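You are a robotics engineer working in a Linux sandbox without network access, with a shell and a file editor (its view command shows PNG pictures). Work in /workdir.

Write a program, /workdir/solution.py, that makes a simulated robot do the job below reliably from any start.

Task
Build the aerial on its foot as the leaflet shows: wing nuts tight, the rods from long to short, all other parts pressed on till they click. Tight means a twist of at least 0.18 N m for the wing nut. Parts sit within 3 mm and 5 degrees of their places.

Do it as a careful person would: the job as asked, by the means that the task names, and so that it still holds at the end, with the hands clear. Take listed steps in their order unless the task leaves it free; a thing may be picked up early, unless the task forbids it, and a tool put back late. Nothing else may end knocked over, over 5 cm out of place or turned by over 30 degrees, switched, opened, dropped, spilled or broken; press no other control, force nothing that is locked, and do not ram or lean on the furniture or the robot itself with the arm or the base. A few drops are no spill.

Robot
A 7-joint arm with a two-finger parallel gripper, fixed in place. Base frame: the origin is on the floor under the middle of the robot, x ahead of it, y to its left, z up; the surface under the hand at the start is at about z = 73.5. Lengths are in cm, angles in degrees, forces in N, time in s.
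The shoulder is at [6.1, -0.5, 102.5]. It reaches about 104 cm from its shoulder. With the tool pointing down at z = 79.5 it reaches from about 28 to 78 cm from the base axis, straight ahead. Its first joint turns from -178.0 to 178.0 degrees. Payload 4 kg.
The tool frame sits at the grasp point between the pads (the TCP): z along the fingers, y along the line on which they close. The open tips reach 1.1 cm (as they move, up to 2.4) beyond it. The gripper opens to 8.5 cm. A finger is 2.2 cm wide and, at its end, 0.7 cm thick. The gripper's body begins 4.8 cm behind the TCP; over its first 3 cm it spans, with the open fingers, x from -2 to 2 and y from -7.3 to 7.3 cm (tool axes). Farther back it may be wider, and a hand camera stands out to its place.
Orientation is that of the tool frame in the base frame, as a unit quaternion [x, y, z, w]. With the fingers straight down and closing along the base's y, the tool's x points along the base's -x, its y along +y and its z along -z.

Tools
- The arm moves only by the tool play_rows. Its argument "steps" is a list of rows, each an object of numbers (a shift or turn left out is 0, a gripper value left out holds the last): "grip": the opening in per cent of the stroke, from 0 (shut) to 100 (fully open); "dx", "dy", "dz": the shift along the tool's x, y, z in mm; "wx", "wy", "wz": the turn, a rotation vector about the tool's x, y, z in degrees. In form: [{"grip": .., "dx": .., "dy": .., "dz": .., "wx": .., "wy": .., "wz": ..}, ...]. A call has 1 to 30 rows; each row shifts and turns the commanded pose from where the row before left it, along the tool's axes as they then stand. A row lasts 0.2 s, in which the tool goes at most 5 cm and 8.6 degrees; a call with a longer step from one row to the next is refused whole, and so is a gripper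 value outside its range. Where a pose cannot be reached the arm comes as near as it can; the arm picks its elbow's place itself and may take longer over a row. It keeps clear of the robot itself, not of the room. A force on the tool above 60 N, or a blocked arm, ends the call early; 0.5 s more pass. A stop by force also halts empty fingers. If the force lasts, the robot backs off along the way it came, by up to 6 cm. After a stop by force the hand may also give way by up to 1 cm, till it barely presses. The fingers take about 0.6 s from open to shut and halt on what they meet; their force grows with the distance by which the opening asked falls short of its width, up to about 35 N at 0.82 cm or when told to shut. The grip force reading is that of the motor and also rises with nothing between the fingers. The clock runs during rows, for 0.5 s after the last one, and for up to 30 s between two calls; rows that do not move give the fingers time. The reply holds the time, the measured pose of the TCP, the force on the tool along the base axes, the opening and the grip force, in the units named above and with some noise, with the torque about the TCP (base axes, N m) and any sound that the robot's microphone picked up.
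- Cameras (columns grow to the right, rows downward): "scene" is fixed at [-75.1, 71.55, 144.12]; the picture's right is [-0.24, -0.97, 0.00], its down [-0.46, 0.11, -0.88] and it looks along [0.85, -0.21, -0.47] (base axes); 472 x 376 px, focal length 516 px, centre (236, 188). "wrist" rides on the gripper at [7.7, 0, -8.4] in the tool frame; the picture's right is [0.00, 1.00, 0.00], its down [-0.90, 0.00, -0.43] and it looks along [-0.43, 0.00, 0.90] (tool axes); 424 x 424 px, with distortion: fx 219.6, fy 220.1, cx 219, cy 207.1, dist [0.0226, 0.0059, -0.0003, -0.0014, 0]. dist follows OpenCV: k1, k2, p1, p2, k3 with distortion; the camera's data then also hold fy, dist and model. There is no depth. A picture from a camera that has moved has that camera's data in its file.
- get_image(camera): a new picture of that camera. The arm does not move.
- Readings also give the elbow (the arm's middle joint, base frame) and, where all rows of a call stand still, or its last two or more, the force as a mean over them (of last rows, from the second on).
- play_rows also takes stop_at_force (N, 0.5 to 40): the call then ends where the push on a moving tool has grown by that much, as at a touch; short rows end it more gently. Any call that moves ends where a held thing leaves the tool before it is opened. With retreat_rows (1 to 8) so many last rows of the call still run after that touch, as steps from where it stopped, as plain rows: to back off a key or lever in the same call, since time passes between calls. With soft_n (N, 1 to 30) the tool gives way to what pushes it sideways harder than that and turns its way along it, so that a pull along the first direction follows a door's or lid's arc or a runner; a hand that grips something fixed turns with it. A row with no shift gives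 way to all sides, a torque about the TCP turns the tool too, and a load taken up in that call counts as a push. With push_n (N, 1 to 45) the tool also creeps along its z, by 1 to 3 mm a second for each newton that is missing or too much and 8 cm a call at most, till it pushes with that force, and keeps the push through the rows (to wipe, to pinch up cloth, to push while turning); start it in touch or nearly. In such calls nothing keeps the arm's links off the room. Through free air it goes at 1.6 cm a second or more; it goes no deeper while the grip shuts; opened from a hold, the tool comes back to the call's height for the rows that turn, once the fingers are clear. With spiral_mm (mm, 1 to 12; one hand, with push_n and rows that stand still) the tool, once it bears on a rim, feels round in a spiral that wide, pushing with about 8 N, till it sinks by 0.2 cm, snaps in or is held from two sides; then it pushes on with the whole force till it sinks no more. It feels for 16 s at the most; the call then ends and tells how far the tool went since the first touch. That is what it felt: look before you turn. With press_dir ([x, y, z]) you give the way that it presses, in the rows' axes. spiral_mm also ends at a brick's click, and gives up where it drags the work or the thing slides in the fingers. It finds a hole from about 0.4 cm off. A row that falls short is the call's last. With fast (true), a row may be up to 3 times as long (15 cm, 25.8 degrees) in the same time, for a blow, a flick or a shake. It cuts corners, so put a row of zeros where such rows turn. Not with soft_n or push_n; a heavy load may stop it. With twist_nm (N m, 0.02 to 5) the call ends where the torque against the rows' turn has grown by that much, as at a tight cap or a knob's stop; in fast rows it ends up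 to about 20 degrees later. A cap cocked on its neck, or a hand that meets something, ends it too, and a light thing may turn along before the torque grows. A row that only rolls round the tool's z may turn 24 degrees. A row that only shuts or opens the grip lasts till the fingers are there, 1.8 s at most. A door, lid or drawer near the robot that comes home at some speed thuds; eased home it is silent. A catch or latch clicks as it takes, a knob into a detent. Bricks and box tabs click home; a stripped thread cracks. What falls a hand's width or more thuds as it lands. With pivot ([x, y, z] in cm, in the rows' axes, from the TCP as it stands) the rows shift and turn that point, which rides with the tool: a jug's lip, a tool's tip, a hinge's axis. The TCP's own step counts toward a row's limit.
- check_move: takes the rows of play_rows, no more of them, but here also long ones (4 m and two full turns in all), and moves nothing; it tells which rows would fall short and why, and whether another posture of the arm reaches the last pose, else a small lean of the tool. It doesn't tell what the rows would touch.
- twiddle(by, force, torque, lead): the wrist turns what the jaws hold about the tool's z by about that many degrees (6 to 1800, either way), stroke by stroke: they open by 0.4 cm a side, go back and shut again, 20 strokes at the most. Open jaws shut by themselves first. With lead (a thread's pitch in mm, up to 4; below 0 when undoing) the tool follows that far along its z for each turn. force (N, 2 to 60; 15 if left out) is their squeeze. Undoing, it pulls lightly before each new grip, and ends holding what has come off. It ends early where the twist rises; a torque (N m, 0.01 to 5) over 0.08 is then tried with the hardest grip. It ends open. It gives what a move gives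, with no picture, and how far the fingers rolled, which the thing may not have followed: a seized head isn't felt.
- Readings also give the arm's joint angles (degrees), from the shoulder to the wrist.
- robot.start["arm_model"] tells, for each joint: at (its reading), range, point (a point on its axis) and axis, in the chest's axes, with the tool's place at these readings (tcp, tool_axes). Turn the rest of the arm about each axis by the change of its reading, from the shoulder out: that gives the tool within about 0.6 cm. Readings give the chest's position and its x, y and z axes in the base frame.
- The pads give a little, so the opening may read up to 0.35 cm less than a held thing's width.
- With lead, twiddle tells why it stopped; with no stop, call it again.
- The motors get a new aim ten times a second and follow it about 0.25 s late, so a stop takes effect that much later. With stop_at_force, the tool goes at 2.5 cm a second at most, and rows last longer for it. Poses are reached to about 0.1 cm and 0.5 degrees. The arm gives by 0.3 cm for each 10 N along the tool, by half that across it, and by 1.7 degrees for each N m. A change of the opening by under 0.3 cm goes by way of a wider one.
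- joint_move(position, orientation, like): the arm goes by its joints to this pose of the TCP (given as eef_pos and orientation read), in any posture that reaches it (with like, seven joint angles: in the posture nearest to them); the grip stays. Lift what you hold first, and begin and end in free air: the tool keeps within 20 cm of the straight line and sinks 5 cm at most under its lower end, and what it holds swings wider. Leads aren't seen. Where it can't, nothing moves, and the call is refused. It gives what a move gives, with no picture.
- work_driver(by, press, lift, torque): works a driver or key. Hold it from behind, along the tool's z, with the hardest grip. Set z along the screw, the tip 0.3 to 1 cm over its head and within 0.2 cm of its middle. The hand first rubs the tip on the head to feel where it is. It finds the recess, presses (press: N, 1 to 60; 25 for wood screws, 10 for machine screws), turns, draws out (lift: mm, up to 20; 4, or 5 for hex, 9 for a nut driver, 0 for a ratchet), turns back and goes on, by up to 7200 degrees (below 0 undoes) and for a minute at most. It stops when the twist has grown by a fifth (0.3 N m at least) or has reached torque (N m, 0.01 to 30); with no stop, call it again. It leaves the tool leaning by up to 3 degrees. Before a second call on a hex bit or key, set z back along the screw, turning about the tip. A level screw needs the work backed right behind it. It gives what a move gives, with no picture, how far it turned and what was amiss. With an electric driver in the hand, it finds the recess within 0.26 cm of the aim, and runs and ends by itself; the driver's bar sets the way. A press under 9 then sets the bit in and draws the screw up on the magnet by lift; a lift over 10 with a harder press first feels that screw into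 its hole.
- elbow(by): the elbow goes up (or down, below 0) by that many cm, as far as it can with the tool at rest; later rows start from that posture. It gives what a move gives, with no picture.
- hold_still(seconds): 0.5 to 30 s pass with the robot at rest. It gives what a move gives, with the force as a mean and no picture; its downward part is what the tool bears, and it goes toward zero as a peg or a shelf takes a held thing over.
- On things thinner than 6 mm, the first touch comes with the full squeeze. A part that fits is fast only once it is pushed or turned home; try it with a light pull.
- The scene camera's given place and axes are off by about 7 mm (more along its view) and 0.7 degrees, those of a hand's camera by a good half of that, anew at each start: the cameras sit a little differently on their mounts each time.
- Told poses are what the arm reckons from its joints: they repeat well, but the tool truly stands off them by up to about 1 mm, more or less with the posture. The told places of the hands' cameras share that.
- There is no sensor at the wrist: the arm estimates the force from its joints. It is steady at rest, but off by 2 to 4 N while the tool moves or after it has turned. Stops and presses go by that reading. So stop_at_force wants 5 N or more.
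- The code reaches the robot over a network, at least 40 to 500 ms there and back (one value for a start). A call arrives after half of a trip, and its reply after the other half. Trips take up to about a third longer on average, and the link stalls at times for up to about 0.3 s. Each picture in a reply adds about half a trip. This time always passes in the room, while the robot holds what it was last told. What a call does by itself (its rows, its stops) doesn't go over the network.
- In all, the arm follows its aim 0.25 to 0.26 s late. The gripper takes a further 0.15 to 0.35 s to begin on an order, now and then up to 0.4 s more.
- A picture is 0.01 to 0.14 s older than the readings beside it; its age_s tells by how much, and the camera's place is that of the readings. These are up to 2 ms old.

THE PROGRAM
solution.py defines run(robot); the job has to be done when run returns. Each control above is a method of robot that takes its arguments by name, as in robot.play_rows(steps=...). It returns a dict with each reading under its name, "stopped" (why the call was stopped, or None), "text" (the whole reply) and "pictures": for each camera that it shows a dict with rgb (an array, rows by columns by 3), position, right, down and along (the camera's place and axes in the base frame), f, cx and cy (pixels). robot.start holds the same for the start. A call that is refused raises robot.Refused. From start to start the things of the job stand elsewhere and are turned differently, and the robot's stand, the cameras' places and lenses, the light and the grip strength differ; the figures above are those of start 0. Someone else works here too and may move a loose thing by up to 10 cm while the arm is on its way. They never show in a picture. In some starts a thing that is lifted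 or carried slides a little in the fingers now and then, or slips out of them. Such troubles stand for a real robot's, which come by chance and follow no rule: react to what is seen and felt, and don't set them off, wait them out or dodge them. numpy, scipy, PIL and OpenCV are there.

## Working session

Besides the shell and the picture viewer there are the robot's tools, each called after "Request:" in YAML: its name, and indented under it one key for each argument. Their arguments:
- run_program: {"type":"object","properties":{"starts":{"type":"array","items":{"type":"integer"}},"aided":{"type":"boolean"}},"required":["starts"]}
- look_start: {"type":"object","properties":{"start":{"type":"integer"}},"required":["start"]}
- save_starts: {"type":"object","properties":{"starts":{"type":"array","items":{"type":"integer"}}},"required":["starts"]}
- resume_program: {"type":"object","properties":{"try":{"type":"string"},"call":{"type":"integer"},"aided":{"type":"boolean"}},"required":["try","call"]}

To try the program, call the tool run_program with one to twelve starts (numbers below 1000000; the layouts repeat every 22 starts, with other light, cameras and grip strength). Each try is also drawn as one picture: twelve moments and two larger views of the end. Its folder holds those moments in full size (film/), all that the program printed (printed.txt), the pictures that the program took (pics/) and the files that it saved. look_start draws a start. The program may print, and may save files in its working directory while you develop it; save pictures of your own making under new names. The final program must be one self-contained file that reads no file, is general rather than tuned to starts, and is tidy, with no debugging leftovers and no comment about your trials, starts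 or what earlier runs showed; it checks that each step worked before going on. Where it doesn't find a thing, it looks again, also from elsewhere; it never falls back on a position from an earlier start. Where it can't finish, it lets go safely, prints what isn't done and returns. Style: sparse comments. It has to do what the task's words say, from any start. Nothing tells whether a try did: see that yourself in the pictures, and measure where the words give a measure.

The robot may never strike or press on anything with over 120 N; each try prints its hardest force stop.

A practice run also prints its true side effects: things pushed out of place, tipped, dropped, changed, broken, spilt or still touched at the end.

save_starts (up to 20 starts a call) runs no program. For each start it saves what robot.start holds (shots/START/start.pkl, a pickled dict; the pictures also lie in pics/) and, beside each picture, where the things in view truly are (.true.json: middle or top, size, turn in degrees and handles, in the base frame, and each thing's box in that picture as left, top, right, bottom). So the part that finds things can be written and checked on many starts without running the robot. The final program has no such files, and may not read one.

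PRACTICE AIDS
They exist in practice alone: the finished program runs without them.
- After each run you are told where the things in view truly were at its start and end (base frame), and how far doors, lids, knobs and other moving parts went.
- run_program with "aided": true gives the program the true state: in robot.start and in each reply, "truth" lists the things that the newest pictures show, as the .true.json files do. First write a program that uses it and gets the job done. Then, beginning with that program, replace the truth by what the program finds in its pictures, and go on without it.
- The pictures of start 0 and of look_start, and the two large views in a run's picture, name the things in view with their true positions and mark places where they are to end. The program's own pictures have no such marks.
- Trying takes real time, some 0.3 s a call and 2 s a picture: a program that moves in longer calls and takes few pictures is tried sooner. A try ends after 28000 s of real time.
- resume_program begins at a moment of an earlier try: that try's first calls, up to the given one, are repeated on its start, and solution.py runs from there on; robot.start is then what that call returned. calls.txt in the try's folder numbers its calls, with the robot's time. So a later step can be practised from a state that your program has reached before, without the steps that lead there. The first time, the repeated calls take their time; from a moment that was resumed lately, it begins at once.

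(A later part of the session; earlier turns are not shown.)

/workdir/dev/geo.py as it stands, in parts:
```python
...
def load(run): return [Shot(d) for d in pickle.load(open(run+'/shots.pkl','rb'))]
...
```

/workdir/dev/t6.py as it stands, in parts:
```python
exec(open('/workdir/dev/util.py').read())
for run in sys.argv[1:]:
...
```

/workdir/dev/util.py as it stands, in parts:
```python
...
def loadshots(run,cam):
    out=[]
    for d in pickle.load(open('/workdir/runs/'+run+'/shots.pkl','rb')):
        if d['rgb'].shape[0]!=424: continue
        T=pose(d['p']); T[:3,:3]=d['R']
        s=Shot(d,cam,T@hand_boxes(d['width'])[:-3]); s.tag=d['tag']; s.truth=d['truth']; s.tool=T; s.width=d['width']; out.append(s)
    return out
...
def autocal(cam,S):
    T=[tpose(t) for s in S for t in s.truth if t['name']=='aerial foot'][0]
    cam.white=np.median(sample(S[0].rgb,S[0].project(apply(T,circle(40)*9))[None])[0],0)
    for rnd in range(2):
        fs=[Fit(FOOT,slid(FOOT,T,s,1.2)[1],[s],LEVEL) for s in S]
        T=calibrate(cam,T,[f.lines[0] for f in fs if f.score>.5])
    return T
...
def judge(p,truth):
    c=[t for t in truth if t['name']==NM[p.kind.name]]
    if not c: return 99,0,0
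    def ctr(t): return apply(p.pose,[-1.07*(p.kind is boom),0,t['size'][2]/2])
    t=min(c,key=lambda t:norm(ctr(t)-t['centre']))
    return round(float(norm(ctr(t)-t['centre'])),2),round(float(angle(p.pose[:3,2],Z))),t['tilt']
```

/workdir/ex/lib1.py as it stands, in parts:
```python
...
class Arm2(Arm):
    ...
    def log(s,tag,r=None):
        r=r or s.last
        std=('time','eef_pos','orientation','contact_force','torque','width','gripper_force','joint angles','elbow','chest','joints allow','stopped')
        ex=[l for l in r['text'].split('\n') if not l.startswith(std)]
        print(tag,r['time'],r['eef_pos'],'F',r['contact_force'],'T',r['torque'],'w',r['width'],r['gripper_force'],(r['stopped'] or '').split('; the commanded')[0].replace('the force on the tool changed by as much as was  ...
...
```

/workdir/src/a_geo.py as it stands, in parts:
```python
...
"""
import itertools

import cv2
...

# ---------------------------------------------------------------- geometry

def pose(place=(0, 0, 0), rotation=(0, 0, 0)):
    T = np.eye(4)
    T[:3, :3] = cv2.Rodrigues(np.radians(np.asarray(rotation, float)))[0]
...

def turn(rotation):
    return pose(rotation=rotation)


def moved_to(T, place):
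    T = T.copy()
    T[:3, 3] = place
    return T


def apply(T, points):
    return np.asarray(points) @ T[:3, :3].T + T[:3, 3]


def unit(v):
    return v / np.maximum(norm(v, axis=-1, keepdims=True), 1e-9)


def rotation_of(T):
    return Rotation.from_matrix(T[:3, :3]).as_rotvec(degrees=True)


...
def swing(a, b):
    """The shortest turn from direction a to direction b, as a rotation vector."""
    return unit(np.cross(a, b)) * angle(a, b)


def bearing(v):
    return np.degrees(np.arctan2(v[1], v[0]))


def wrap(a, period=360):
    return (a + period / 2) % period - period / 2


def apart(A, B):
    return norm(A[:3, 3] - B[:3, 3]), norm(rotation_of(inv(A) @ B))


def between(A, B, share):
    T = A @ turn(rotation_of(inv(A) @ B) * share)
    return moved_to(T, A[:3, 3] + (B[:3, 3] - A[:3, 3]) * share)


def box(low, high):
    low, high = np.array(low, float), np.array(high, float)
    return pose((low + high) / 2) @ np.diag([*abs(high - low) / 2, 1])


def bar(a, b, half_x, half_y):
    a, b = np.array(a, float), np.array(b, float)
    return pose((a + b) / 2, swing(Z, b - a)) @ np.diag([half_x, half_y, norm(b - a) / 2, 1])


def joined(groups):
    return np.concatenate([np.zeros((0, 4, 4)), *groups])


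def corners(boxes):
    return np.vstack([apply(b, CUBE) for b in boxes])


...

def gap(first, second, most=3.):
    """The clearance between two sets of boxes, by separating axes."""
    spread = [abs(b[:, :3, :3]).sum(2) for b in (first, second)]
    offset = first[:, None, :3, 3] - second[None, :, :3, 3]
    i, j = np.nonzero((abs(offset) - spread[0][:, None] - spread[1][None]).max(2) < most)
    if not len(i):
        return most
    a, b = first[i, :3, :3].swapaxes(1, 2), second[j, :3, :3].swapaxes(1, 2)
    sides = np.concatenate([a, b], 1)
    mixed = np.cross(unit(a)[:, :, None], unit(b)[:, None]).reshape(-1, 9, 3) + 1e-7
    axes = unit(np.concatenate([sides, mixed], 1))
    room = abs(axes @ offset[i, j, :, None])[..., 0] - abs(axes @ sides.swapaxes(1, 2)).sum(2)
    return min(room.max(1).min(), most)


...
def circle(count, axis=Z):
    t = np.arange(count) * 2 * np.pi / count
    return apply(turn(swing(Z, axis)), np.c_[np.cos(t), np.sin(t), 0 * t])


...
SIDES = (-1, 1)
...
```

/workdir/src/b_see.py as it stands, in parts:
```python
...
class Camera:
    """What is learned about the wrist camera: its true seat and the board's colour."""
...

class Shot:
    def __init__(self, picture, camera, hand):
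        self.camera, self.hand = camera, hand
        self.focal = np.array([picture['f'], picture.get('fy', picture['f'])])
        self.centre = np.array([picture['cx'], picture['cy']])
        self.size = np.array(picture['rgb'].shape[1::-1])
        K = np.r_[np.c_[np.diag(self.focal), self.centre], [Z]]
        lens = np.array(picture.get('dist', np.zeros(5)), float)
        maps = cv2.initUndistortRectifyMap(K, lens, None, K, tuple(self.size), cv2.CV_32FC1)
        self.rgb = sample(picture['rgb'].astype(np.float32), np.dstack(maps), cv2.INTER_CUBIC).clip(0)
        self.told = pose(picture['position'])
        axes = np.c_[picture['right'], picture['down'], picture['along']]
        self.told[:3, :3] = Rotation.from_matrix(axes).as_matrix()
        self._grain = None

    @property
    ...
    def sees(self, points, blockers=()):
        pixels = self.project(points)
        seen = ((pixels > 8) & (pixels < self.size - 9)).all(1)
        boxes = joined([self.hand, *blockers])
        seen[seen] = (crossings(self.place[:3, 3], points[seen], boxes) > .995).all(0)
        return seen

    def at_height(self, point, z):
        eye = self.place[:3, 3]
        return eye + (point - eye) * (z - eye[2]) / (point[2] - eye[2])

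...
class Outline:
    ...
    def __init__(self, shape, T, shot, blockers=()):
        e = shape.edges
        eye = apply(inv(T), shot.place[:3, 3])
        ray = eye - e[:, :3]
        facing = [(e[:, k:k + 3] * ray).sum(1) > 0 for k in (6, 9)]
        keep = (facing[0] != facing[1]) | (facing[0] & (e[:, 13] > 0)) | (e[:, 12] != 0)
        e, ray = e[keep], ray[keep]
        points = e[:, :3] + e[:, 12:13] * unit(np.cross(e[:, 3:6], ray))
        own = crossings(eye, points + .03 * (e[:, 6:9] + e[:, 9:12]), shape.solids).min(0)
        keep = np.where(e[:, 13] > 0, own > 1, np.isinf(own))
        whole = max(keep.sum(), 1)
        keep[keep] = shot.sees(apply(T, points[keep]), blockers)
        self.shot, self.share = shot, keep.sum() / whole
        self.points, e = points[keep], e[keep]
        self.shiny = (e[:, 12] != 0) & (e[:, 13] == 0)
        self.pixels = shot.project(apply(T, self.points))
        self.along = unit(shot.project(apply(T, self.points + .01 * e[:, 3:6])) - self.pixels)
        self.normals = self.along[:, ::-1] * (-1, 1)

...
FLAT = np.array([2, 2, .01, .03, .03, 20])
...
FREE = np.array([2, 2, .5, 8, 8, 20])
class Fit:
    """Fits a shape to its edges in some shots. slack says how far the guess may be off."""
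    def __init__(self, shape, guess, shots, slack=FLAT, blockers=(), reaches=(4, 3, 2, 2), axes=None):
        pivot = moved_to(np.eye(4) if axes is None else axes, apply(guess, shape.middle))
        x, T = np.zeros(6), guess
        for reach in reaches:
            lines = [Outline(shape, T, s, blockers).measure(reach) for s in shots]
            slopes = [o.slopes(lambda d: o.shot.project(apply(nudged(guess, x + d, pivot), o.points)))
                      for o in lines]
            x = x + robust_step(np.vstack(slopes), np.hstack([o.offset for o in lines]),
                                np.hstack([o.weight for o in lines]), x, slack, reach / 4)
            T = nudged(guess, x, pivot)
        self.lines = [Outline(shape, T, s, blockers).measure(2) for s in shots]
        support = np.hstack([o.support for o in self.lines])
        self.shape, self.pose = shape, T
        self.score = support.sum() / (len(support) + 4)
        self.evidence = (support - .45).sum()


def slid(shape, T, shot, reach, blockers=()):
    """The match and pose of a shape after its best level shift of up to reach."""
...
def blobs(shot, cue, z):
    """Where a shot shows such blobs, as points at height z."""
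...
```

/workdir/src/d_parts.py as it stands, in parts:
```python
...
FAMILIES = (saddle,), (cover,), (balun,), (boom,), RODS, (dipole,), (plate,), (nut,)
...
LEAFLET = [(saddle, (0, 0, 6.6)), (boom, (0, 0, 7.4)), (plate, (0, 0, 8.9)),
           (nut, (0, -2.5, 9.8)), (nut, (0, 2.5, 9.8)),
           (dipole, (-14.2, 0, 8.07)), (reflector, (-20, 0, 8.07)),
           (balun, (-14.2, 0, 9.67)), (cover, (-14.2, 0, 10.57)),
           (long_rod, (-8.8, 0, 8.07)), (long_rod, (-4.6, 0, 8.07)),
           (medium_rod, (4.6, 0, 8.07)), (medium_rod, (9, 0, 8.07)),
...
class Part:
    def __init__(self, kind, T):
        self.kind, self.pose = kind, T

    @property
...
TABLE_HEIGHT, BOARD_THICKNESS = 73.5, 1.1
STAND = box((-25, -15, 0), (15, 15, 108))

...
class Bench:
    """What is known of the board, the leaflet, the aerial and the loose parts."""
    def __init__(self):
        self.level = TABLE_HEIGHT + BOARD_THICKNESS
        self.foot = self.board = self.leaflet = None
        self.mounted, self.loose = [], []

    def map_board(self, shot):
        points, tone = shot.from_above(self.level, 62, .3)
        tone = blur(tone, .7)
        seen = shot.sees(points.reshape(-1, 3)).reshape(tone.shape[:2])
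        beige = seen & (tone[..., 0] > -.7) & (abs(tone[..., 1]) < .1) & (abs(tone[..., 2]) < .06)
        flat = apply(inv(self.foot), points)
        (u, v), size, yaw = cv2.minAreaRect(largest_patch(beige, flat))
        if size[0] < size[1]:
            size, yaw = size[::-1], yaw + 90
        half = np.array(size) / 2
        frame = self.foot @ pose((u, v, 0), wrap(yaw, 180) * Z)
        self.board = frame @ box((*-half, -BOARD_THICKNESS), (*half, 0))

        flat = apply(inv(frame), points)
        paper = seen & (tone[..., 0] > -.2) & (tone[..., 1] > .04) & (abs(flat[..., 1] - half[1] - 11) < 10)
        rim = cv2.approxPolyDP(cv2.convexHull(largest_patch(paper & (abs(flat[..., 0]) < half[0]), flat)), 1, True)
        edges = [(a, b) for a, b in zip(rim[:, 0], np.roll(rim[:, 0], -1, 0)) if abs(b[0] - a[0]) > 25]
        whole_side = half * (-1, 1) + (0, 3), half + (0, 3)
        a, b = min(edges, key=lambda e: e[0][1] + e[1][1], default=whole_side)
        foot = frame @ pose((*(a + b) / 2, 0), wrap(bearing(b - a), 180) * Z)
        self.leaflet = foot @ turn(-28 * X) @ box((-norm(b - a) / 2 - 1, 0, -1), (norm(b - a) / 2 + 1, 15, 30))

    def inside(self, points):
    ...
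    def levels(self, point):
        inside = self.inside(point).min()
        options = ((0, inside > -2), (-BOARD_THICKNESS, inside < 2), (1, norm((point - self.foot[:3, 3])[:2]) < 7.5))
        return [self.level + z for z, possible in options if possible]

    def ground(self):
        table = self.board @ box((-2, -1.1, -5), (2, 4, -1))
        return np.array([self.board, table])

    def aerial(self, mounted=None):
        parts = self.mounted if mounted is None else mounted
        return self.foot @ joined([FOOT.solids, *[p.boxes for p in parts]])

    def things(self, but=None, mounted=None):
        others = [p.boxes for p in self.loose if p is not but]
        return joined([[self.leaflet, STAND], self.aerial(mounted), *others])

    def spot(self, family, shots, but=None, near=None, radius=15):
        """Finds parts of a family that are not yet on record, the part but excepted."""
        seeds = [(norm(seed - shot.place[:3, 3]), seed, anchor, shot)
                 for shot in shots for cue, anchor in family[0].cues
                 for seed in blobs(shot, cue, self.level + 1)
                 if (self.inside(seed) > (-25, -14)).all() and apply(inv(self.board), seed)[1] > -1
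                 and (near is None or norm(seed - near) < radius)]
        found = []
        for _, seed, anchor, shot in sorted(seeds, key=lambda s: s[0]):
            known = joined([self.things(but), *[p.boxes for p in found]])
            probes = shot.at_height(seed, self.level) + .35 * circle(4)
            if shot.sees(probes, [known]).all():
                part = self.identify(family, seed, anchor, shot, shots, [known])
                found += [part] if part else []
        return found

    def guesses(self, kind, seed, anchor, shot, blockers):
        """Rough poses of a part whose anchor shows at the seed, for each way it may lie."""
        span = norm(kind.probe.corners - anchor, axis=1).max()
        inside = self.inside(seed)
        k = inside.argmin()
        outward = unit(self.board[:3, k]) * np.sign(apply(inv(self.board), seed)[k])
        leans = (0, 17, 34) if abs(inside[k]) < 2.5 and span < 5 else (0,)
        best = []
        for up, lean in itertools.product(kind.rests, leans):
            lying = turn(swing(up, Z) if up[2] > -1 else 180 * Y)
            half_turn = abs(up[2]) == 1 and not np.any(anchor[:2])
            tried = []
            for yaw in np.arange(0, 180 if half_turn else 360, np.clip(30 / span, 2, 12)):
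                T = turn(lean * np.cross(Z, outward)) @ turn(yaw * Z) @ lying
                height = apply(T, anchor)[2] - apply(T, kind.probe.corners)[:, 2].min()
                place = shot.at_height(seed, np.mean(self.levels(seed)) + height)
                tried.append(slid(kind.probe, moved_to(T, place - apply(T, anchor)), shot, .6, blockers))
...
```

```bash
cd /workdir && python3 - <<'E'
import json,pickle,numpy as np
print(sorted({json.load(open(f'shots/{i}/pics/000_scene.true.json'))['things'][0]['foot_top_z'][0] for i in range(24)}))
for i in (1,5,9,17,19,23):
    d=pickle.load(open(f'shots/{i}/start.pkl','rb')); print(i,d['eef_pos'],d['orientation'],d['chest position'],d['joint angles'])
E
cat > src/c_arm.py <<'E'


# ---------------------------------------------------------------- arm

WRIST, REACH, FULL_OPEN = 31, 72.5, 8.5


class Trouble(Exception):
    """A step did not work out."""


def tip(width):
    """How far the fingertips reach beyond the TCP at this opening."""
    return np.sqrt(5.7 ** 2 - (width / 2 - .6) ** 2) - 3.3


@functools.lru_cache
def hand_boxes(width):
    """Pads, links, body, wrist and cameras, in the tool frame."""
    w, t = width / 2, tip(width)
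    boxes = [box((-1.1, s * w, t - 3.8), (1.1, s * (w + .72), t)) for s in SIDES]
    for s in SIDES:
        knuckle = (0, s * (5.6 + .16 * w), -6.4 - .56 * w)
        boxes += [box((-.8, s * (w + .7), t - 5), (.8, s * (w + 1.45), t - 1)),
                  bar((0, s * (w + 1.6), t - 4.7), knuckle, 1.4, .75),
                  bar((0, s * (w + .7), t - 4), (0, s * 1.3, -7.7), 1.95, .55)]
    return np.array(boxes + [box((-2, -6.3 - .24 * w, -9.5), (2, 6.3 + .24 * w, -5.8)),
                             box((-2, -3, -7), (2, 3, -4.8)),
                             box((-3.8, -4.2, -14), (3.8, 4.2, -6.8)),
                             box((-4.6, -4.6, -36), (4.6, 4.6, -14)),
                             box((4, -4.7, -17.5), (8, 4.7, -13.5)),
                             pose((7.7, 0, -8.5), -25.5 * Y) @ box((-4.5, -2.2, -3), (2.2, 2.2, .4))])


def pointing_down(place, yaw, pitch=0):
    """A tool pose whose camera looks towards yaw."""
    return pose(place, yaw * Z) @ turn((180 - pitch) * Y)


class Arm:
    def __init__(self, robot):
        self.robot, self.reading, self.heard = robot, robot.start, ''
        self.camera = Camera()
        model = robot.start['arm_model']
        chest = frame(robot.start['chest position'], *robot.start['chest axes'][1:])
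        self.zero, self.limits = np.array(model['at']), np.array(model['range']).T
        self.hinges = apply(chest, model['point'])
        self.axes = unit(model['axis'] @ chest[:3, :3].T)
        self.tool_at_zero = chest @ frame(model['tcp'], *model['tool_axes'][1:])
        self.shoulder = np.r_[self.hinges[0, :2], self.hinges[1, 2]]
        self.eye = inv(self.pose) @ told_place(robot.start['pictures']['wrist'])

    @property
    def pose(self):
        return pose(self.reading['eef_pos'], Rotation.from_quat(self.reading['orientation']).as_rotvec(degrees=True))

    @property
    def width(self):
        return self.reading['width']

    @property
    def joints(self):
        return np.array(self.reading['joint angles'])

    def forward(self, joints):
        """The tool's pose at these joint angles, and the Jacobian there."""
        T, hinges, axes = np.eye(4), [], []
        for hinge, axis, by in zip(self.hinges, self.axes, joints - self.zero):
            hinges.append(apply(T, hinge))
            axes.append(T[:3, :3] @ axis)
            about = turn(by * axis)
            T = T @ moved_to(about, hinge - apply(about, hinge))
        T = T @ self.tool_at_zero
        return T, np.c_[np.cross(axes, T[:3, 3] - hinges), 30 * np.array(axes)].T

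    def solve(self, T, joints):
        """Joint angles for T that keep the third one as given."""
        for _ in range(25):
            now, jacobian = self.forward(joints)
            error = np.r_[T[:3, 3] - now[:3, 3], 30 * np.radians(rotation_of(T @ inv(now)))]
            if norm(error) < .05:
                return wrap(joints)
            jacobian[:, 2] = 0
            step = np.degrees(jacobian.T @ np.linalg.solve(jacobian @ jacobian.T + np.eye(6), error))
            joints = joints + step * min(1, 25 / abs(step).max())
        return None

    def wrist(self, T):
        return T[:3, 3] - WRIST * T[:3, 2] - self.shoulder

    def reaches(self, T):
        wrist = self.wrist(T)
        return norm(wrist) < REACH and norm(wrist[:2]) > 27

    def pulled_in(self, T):
        """T, moved towards the robot as far as its reach demands."""
        wrist = self.wrist(T)
        excess = norm(wrist[:2]) - np.sqrt((REACH - .7) ** 2 - wrist[2] ** 2)
        return pose(-max(excess, 0) * unit(wrist * (1, 1, 0))) @ T

    def posture(self, T):
        """Joint angles for T with the elbow up and the joints clear of their stops, or None."""
        heading, options = bearing(self.wrist(T)), []
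        for third in (0, -15, 15, -30, 30, -45, 45):
            joints = self.solve(T, np.array([heading, 40, third, 80, 0, 60, bearing(T[:3, 0]) - heading]))
            margin = 0 if joints is None else np.minimum(joints - self.limits[0], self.limits[1] - joints).min()
            if margin > 14:
                options.append((abs(third) - 3 * min(margin, 24), joints))
            if margin > 24:
                break
        return min(options, key=first, default=(0, None))[1]

    def call(self, name, **arguments):
        """Runs one of the robot's controls and returns why it stopped, if it did."""
        try:
            self.reading = getattr(self.robot, name)(**arguments)
        except self.robot.Refused as why:
            raise Trouble(f'a move was refused ({why})') from None
        self.heard += str(self.reading.get('heard', ''))
        return self.reading['stopped']

    def rows(self, steps, **options):
        rows = [dict(zip(('dx', 'dy', 'dz', 'wx', 'wy', 'wz'), np.r_[10 * D[:3, 3], rotation_of(D)].tolist()))
                for D in steps]
        for i in range(0, len(rows), 30):
            if self.call('play_rows', steps=rows[i:i + 30], **options):
                break
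        return self.reading['stopped']

    def follow(self, poses, step, **options):
        way = stepped([self.pose, *poses], step)
        return self.rows([inv(A) @ B for A, B in zip(way, way[1:])], **options)

    def go(self, *poses, step=3.5):
        stopped = self.follow(poses, step)
        if stopped or apart(self.pose, poses[-1])[0] > 1:
            raise Trouble(stopped or 'a move fell short')

    def go_exactly(self, *poses, step=3.5):
        self.go(*poses, step=step)
        for _ in range(3):
            if np.greater(apart(self.pose, poses[-1]), (.02, .2)).any():
                self.go(poses[-1])

    def jump(self, T, joints):
        stopped = self.call('joint_move', position=T[:3, 3].tolist(), like=joints.tolist(),
                            orientation=Rotation.from_matrix(T[:3, :3]).as_quat().tolist())
        if stopped:
            raise Trouble(stopped)

    def feel(self, shift, step=.1, until=None):
        """Shifts the tool till it meets something or hears until; returns the way that is left."""
        way, end, before = unit(shift), self.pose[:3, 3] + shift, np.inf
        left = norm(shift)
        while True:
            stopped = self.follow([pose(left * way) @ self.pose], step, stop_at_force=5.5 + 5 * step)
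            left = (end - self.pose[:3, 3]) @ way
            if stopped and 'left the tool' in stopped:
                raise Trouble(stopped)
            # The force reading is noisy, so only a second stop at the same place counts.
            if not stopped or left > before - .04 or left < .02 or (until and until in self.heard):
                return left
            before = left

    def grip(self, width):
        """Orders this opening, waits till the fingers stand and returns the opening reached."""
        before = np.inf
        for _ in range(4):
            self.call('play_rows', steps=[{'grip': float(min(100 * width / FULL_OPEN, 100))}])
            squeezing = width < self.width and self.reading['gripper_force'] > 12
            if abs(self.width - width) < .08 or abs(self.width - before) < .03 or squeezing:
                break
            before = self.width
        return self.width

    def twist(self):
        """The torque about the vertical, at rest."""
        self.call('hold_still', seconds=.5)
        return self.reading['torque'][2]

    def shot(self):
        picture = self.robot.get_image(camera='wrist')['pictures']['wrist']
        return Shot(picture, self.camera, told_place(picture) @ inv(self.eye), hand_boxes(self.width)[:-3])
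E
python3 - <<'E'
import re
p='/workdir/src/a_geo.py'; s=open(p).read()
s=s.replace("import itertools\n","import copy\nimport functools\nimport itertools\n")
s=s.replace('''def turn(rotation):
    return pose(rotation=rotation)
''','''def turn(rotation):
    return pose(rotation=rotation)


def frame(place, y, z):
    x, z = unit(np.cross(y, z)), unit(np.array(z))
    return np.r_[np.c_[x, np.cross(z, x), z, place], [[0, 0, 0, 1]]]


def raised(T, height):
    return pose(height * Z) @ T
''')
s=s.replace('''def box(low, high):
    low''','''def stepped(poses, step, degrees=8):
    way = [poses[0]]
    for A, B in zip(poses, poses[1:]):
        count = int(max(np.divide(apart(A, B), (step, degrees)))) + 1
        way += [between(A, B, (i + 1) / count) for i in range(count)]
    return way


def box(low, high):
    low''')
s=s.replace('''

# ---------------------------------------------------------------- geometry
''','''

def first(items):
    return items[0]


# ---------------------------------------------------------------- geometry
''')
s=s.replace("def gap(first, second, most=3.):","def gap(these, those, most=3.):").replace("(first, second)]","(these, those)]").replace("first[","these[").replace("second[","those[")
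open(p,'w').write(s)
p='/workdir/src/b_see.py'; s=open(p).read()
s=s.replace('''class Shot:
    def __init__(self, picture, camera, hand):
        self.camera, self.hand = camera, hand
''','''def told_place(picture):
    return frame(picture['position'], picture['down'], picture['along'])


class Shot:
    def __init__(self, picture, camera, tool, hand):
        self.camera, self.tool, self.hand = camera, tool, tool @ hand
''')
s=s.replace('''        self.told = pose(picture['position'])
        axes = np.c_[picture['right'], picture['down'], picture['along']]
        self.told[:3, :3] = Rotation.from_matrix(axes).as_matrix()
        self._grain = None
''','''        self.told, self._grain = told_place(picture), None

    def in_tool_frame(self):
        other = copy.copy(self)
        other.told, other.hand = inv(self.tool) @ self.told, inv(self.tool) @ self.hand
        return other
''')
open(p,'w').write(s)
p='/workdir/dev/util.py'; s=open(p).read()
s=s.replace("Shot(d,cam,T@hand_boxes(d['width'])[:-3])","Shot(d,cam,T,hand_boxes(d['width'])[:-3])")
open(p,'w').write(s)
E
```

```text
[74.6]
1 [45.93, -0.9, 102.57] [0.0, 1.0, 0.0, -0.001] [0.0, 0.0, 102.49] [127.3, -51.3, 76.3, 95.8, 49.8, 97.0, 129.5]
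5 [32.67, 32.4, 101.93] [-0.002, 1.0, 0.0, 0.001] [0.0, -0.02, 102.48] [48.9, 16.7, -2.1, 91.6, 0.7, 71.5, 129.1]
9 [21.8, 40.48, 100.46] [0.0, 1.0, 0.001, 0.0] [-0.01, 0.02, 102.46] [66.5, 19.4, -2.8, 90.7, 1.0, 69.9, 110.6]
17 [34.47, 30.42, 101.2] [0.0, 1.0, 0.0, 0.0] [0.01, -0.0, 102.49] [44.7, 16.8, -2.7, 93.0, 0.9, 70.2, 132.4]
19 [19.4, 41.67, 104.91] [-0.001, 1.0, 0.0, 0.0] [0.01, -0.01, 102.47] [71.1, 18.1, -1.2, 84.1, 0.3, 77.9, 107.8]
23 [45.5, 29.68, 105.25] [0.0, 1.0, 0.0, 0.0] [-0.0, -0.01, 102.49] [31.5, 26.1, -8.8, 71.7, 3.9, 82.4, 140.1]
```

```bash
cd /workdir && python3 - <<'E'
p='/workdir/src/b_see.py'; s=open(p).read()
s=s.replace('''        self.shiny = (e[:, 12] != 0) & (e[:, 13] == 0)
''','''        self.shiny = (e[:, 12] != 0) & (e[:, 13] == 0)
        self.detail = (e[:, 6:9] == e[:, 9:12]).all(1)
''')
s=s.replace('''        self.shape, self.pose = shape, T
        self.score = support.sum() / (len(support) + 4)
''','''        detail = np.hstack([o.detail for o in self.lines])
        groups = [g for g in (support[detail], support[~detail]) if len(g) > 7] or [support]
        self.pose, self.share = T, sum(o.share for o in self.lines)
        self.score = np.prod([g.sum() / (len(g) + 3) for g in groups]) ** (1 / len(groups))
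''')
open(p,'w').write(s)

p='/workdir/src/d_parts.py'; s=open(p).read()
a=s.index('    def aerial(self'); 
s=s[:a]+'''    def aerial(self, mounted=None):
        parts = self.mounted if mounted is None else mounted
        return self.foot @ joined([FOOT.solids, *[p.boxes for p in parts]])

    def fixtures(self, mounted=None):
        return joined([[STAND], *self.leaflet, *([] if self.foot is None else [self.aerial(mounted)])])

    def clutter(self, but=None):
        return joined([p.boxes for p in self.loose if p is not but])

    def wanted(self, kinds):
        """How many parts of these kinds are still to be mounted and not on record."""
        needed = sum(kind in kinds for kind, _ in LEAFLET[len(self.mounted):])
        return needed - sum(p.kind in kinds for p in self.loose + self.carried)

    def search(self, shots, other_shots=()):
        """Puts the missing parts that the shots show on record."""
        for family in FAMILIES:
            if self.wanted(family) > 0:
                self.loose += self.spot(family, self.wanted(family), shots, other_shots)

    def review(self, shot, near):
        """Strikes parts near a point from the record where the shot shows them gone."""
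        for part in list(self.loose):
            if 0 < norm(part.middle - near) < 17:
                fit = Fit(part.kind.shape, part.pose, [shot], FLAT, [self.fixtures(), self.clutter(part)], (4, 2))
                if fit.share > .7 and fit.score < DOUBTFUL - .08:
                    self.loose.remove(part)

    def confirm(self, part, shots):
        """Measures a part afresh; strikes it from the record if it is not there."""
        family = next(f for f in FAMILIES if part.kind in f)
        blockers = [self.fixtures(), self.clutter(part)]
        guesses = [slid(part.kind.probe, part.pose, shots[0], .7, blockers)[1]]
        if part.kind is not boom:
            anchor = part.kind.shape.middle
            guesses += self.guesses(part.kind, apply(guesses[0], anchor), anchor, shots[0], blockers)
        found = self.identify(family, guesses, shots, blockers)
        log('confirm', part, found) #DEV
        if found.score < DOUBTFUL:
            self.loose.remove(part)
            self.mistaken.append(part)
            return False
        part.kind, part.pose, part.score = found.kind, found.pose, found.score
        return True

    def spot(self, family, count, shots, other_shots):
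        seeds = [(norm((seed - shot.place[:3, 3])[:2]), seed, anchor, shot)
                 for shot in shots for cue, anchor in family[0].cues for seed in blobs(shot, cue, self.level + 1)
                 if (self.inside(seed) > (-25, -14)).all() and apply(inv(self.board), seed)[1] > -1.03]
        found, tried = [], np.zeros((0, 3))
        for _, seed, anchor, shot in sorted(seeds, key=first):
            sure = [p.boxes for p in found if p.score > SURE]
            blockers = [self.fixtures(), self.clutter(), *sure]
            if len(sure) >= count:
                break
            if (norm(tried - seed, axis=1) < .6).sum() > 1:
                continue
            if shot.sees(shot.at_height(seed, self.level) + .35 * circle(4), blockers).all():
                tried = np.vstack([tried, seed])
                others = [s for s in (*shots, *other_shots) if s is not shot and s.sees(seed[None], blockers)[0]]
                views = [shot] + sorted(others, key=lambda s: norm(s.place[:3, 3] - seed))[:2]
                part = self.identify(family, self.guesses(family[0], seed, anchor, shot, blockers), views, blockers)
                part.score -= .12 * sum(p.kind in family and norm(p.middle - part.middle) < 1.5 for p in self.mistaken)
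                found.append(part)
        kept = []
        for part in sorted(found, key=lambda p: -p.score):
            if part.score > DOUBTFUL and gap(part.boxes, joined([self.clutter(), *[p.boxes for p in kept]])) > -.25:
                kept.append(part)
        self.spare = kept[count:] #DEV
        return kept[:count]

    def guesses(self, kind, seed, anchor, shot, blockers):
        """Rough poses of a part whose anchor shows at the seed, for each way it may lie."""
        span = norm(kind.probe.corners - anchor, axis=1).max()
        inside = self.inside(seed)
        k = inside.argmin()
        outward = unit(self.board[:3, k]) * np.sign(apply(inv(self.board), seed)[k])
        leans = (0, 17, 34) if abs(inside[k]) < 2.5 and 2 < span < 5 else (0,)
        best = []
        for up, lean in itertools.product(kind.rests, leans):
            lying = turn(swing(up, Z) if up[2] > -1 else 180 * Y)
            half_turn = abs(up[2]) == 1 and not np.any(anchor[:2])
            tried = []
            for yaw in np.arange(0, 180 if half_turn else 360, np.clip(30 / span, 2, 12)):
                T = turn(lean * np.cross(Z, outward)) @ turn(yaw * Z) @ lying
                height = apply(T, anchor)[2] - apply(T, kind.probe.corners)[:, 2].min()
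                place = shot.at_height(seed, np.mean(self.levels(seed)) + height)
                tried.append(slid(kind.probe, moved_to(T, place - apply(T, anchor)), shot, .6, blockers))
            best.append(max(tried, key=first))
        top = max(best, key=first)[0]
        return [T for match, T in best if match > max(.22, .7 * top)]

    def could_lean(self, boxes, blockers):
        """Whether a part in this pose has the board's edge or another thing to lean on."""
        inside = self.inside(corners(boxes)).min(1)
        propped = inside.min() < .5 and inside.max() > -.5 or gap(boxes, joined(blockers)) < .3
        return propped and abs(gap(boxes, joined([self.ground(), *blockers]))) < .6

    def settle(self, shape, guess, shots, blockers):
        """The best fit near a guess: flat on the board or table unless it clearly leans."""
        free = Fit(shape, guess, shots, FREE, blockers, (6, 4, 3, 3, 2, 2))
        starts = [T for T in (free.pose, guess) if abs(T[2, :3]).max() > np.cos(np.radians(12))]
        fits = [(free.score - (.04 if self.could_lean(free.pose @ shape.solids, blockers) else .3), free)]
        for T in starts[:1]:
            middle = apply(T, shape.middle)
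            level = T @ turn(swing(np.round(T[2, :3]), T[2, :3]))
            level = pose(middle - apply(level, shape.middle)) @ level
            for z in self.levels(middle):
                drop = z - apply(level, shape.corners)[:, 2].min()
                place = shots[0].at_height(middle, middle[2] + drop)
                flat = Fit(shape, pose(place - middle) @ level, shots, FLAT, blockers, (3, 2, 2))
                fits.append((flat.score, flat))
        merit, fit = max(fits, key=first)
        return merit - .03 * (fit.pose[2, 2] < .7), fit

    def identify(self, family, guesses, shots, blockers):
        """The part of a family that explains the shots best, with a score from 0 to 1."""
        if not guesses:
            return Part(family[0], np.eye(4), 0)
        merit, rough = max((self.settle(family[0].probe, T, shots, blockers) for T in guesses), key=first)
        slack = FLAT if abs(rough.pose[2, :3]).max() > .99999 else FREE
        kinds = [k for k in family if k in dict(LEAFLET[len(self.mounted):])]
        fits = [(Fit(k.shape, rough.pose, shots, slack, blockers, (2, 2)), k) for k in kinds]
        fit, kind = max(fits, key=lambda f: f[0].evidence)
        part = Part(kind, fit.pose, merit * min(fit.share / .7, 1))
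        part.fit = fit #DEV
        return part
'''
s=s.replace('''    def __init__(self, kind, T):
        self.kind, self.pose = kind, T
''','''    def __init__(self, kind, T, score=1.):
        self.kind, self.pose, self.score = kind, T, score
''')
s=s.replace('''        self.foot = self.board = self.leaflet = None
        self.mounted, self.loose = [], []
''','''        self.foot = self.board = None
        self.leaflet, self.mounted, self.loose, self.carried, self.mistaken = [], [], [], [], []
''')
s=s.replace('''        self.leaflet = foot @ turn(-28 * X) @ box((-norm(b - a) / 2 - 1, 0, -1), (norm(b - a) / 2 + 1, 15, 30))
''','''        reach = norm(b - a) / 2 + 1
        self.leaflet = [[foot @ turn(-28 * X) @ box((-reach, 0, -1), (reach, 15, 30))]]
''')
s=s.replace("STAND = box(","DOUBTFUL, SURE = .36, .6\nSTAND = box(")
open(p,'w').write(s)
E
cat > dev/t6.py <<'E'
exec(open('/workdir/dev/util.py').read())
SURE=float(os.environ.get('SURE',SURE))
for run in sys.argv[1:]:
    cam=Camera(); S=loadshots(run,cam); b=Bench(); b.foot=autocal(cam,S); b.map_board(S[0])
    truth=[t for s in S for t in s.truth]; t0=time.time(); good=[];bad=[]
    for fam in FAMILIES:
        P=b.spot(fam,b.wanted(fam),S[1:],()); b.loose+=P
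        for p in P+b.spare:
            e,t,tt=judge(p,truth)
            (good if e<.9 else bad).append(('%s %.2f' if p in P else '(%s %.2f)')%(p.kind.name[:4],p.score)+(' t%d/%d'%(t,tt) if abs(t-tt)>2 else ''))
    print(run,'%.1fs'%(time.time()-t0),len(good),', '.join(good),'\n    BAD',', '.join(bad))
E
python3 dev/t6.py 014_start2 014_start3 014_start11 014_start13 & SURE=2 python3 dev/t6.py 014_start2 014_start3 014_start11 014_start13 > /tmp/o; wait; grep BAD /tmp/o
```

```text
014_start2 10.1s 15 sadd 0.86, cove 0.76, balu 0.85, boom 0.91, refl 0.66, shor 0.66, shor 0.65, long 0.62, medi 0.62, medi 0.62, long 0.60, dipo 0.71, clam 0.84, wing 0.77, wing 0.71 
    BAD (long 0.40) t180/0
014_start3 18.4s 14 sadd 0.82, cove 0.81, balu 0.85, boom 0.87, shor 0.71 t180/0, shor 0.69, medi 0.61, refl 0.61, medi 0.53, long 0.50, dipo 0.74, clam 0.79, wing 0.72, wing 0.54 
    BAD long 0.49, (long 0.37) t180/13
014_start11 12.0s 15 sadd 0.82, cove 0.81, balu 0.75 t180/36, boom 0.85, shor 0.73, refl 0.66, medi 0.65, long 0.59, shor 0.58, medi 0.56, long 0.56, dipo 0.73, clam 0.74, wing 0.76, wing 0.62 
    BAD 
014_start13 11.5s 15 sadd 0.76, cove 0.78, balu 0.82, boom 0.77 t19/0, medi 0.64, refl 0.63, shor 0.62, long 0.53, medi 0.52, long 0.51 t0/174, shor 0.50, dipo 0.74, clam 0.75, wing 0.68, wing 0.53 
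    BAD 
    BAD (long 0.44) t90/0, (long 0.40) t180/0, (refl 0.38) t180/0
    BAD long 0.49, (long 0.37) t180/13
    BAD 
    BAD (clam 0.37)
```

```bash
cd /workdir && cat > dev/k1.py <<'E'
exec(open('/workdir/dev/util.py').read())
class R: pass
for i in list(range(24))+[44,45]:
    r=R(); r.start=pickle.load(open(f'/workdir/shots/{i}/start.pkl','rb')); a=Arm(r)
    import json
    F=np.array(json.load(open(f'/workdir/shots/{i}/pics/000_scene.true.json'))['things'][0]['centre']); h=bearing(F-a.shoulder)
    T=pointing_down(F+33*Z-5*unit(F*(1,1,0)),h+180,-15); t=time.time(); q=a.posture(T); t=time.time()-t
    P=np.array([a.forward(a.joints+(q-a.joints)*s)[0][:3,3] for s in np.linspace(0,1,30)]); L=P[0]+(P[-1]-P[0])*np.linspace(0,1,30)[:,None]
    if abs(a.joints[2])>20 or i<1: print(i,a.joints,q.round(),'%.3f'%t,'dev %.1f sink %.1f'%(norm(P-L,axis=1).max(),P[0,2]-P[:,2].min()),'daz',round(h-bearing(a.pose[:3,3]-a.shoulder)),apart(a.forward(a.joints)[0],a.pose)[0].round(2))
E
python3 dev/k1.py
```

```text
0 [ 14.8  27.2 -25.   73.4  11.3  81.8 141.1] [44. 13.  0. 78.  0. 74. -0.] 0.002 dev 0.7 sink 0.0 daz 14 0.02
1 [127.3 -51.3  76.3  95.8  49.8  97.  129.5] [42.  7.  0. 86.  0. 72. -0.] 0.001 dev 16.0 sink 0.0 daz 43 0.04
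4 [  15.6   15.1   37.8   93.7   -9.5   74.4 -156.2] [27. 18.  0. 71.  0. 76. -0.] 0.001 dev 3.9 sink 0.0 daz 40 0.04
7 [-25.1  30.8 -63.4  81.4  27.4  84.4 142.5] [33. 23.  0. 64.  0. 78. -0.] 0.001 dev 3.0 sink 0.2 daz 20 0.02
18 [-35.1  34.2 -67.   82.9  31.4  83.3 148.4] [ 4. -2.  0. 95. -0. 72.  0.] 0.002 dev 2.7 sink 0.1 daz 0 0.06
21 [-20.2  36.5 -55.4  80.3  30.   78.5 144.3] [31.  9.  0. 83.  0. 73. -0.] 0.001 dev 2.3 sink 0.0 daz 19 0.08
45 [-21.5  14.3 -56.5  86.4  11.9  85.6 145. ] [42.  7.  0. 86.  0. 72. -0.] 0.001 dev 1.5 sink 0.3 daz 19 0.04
```

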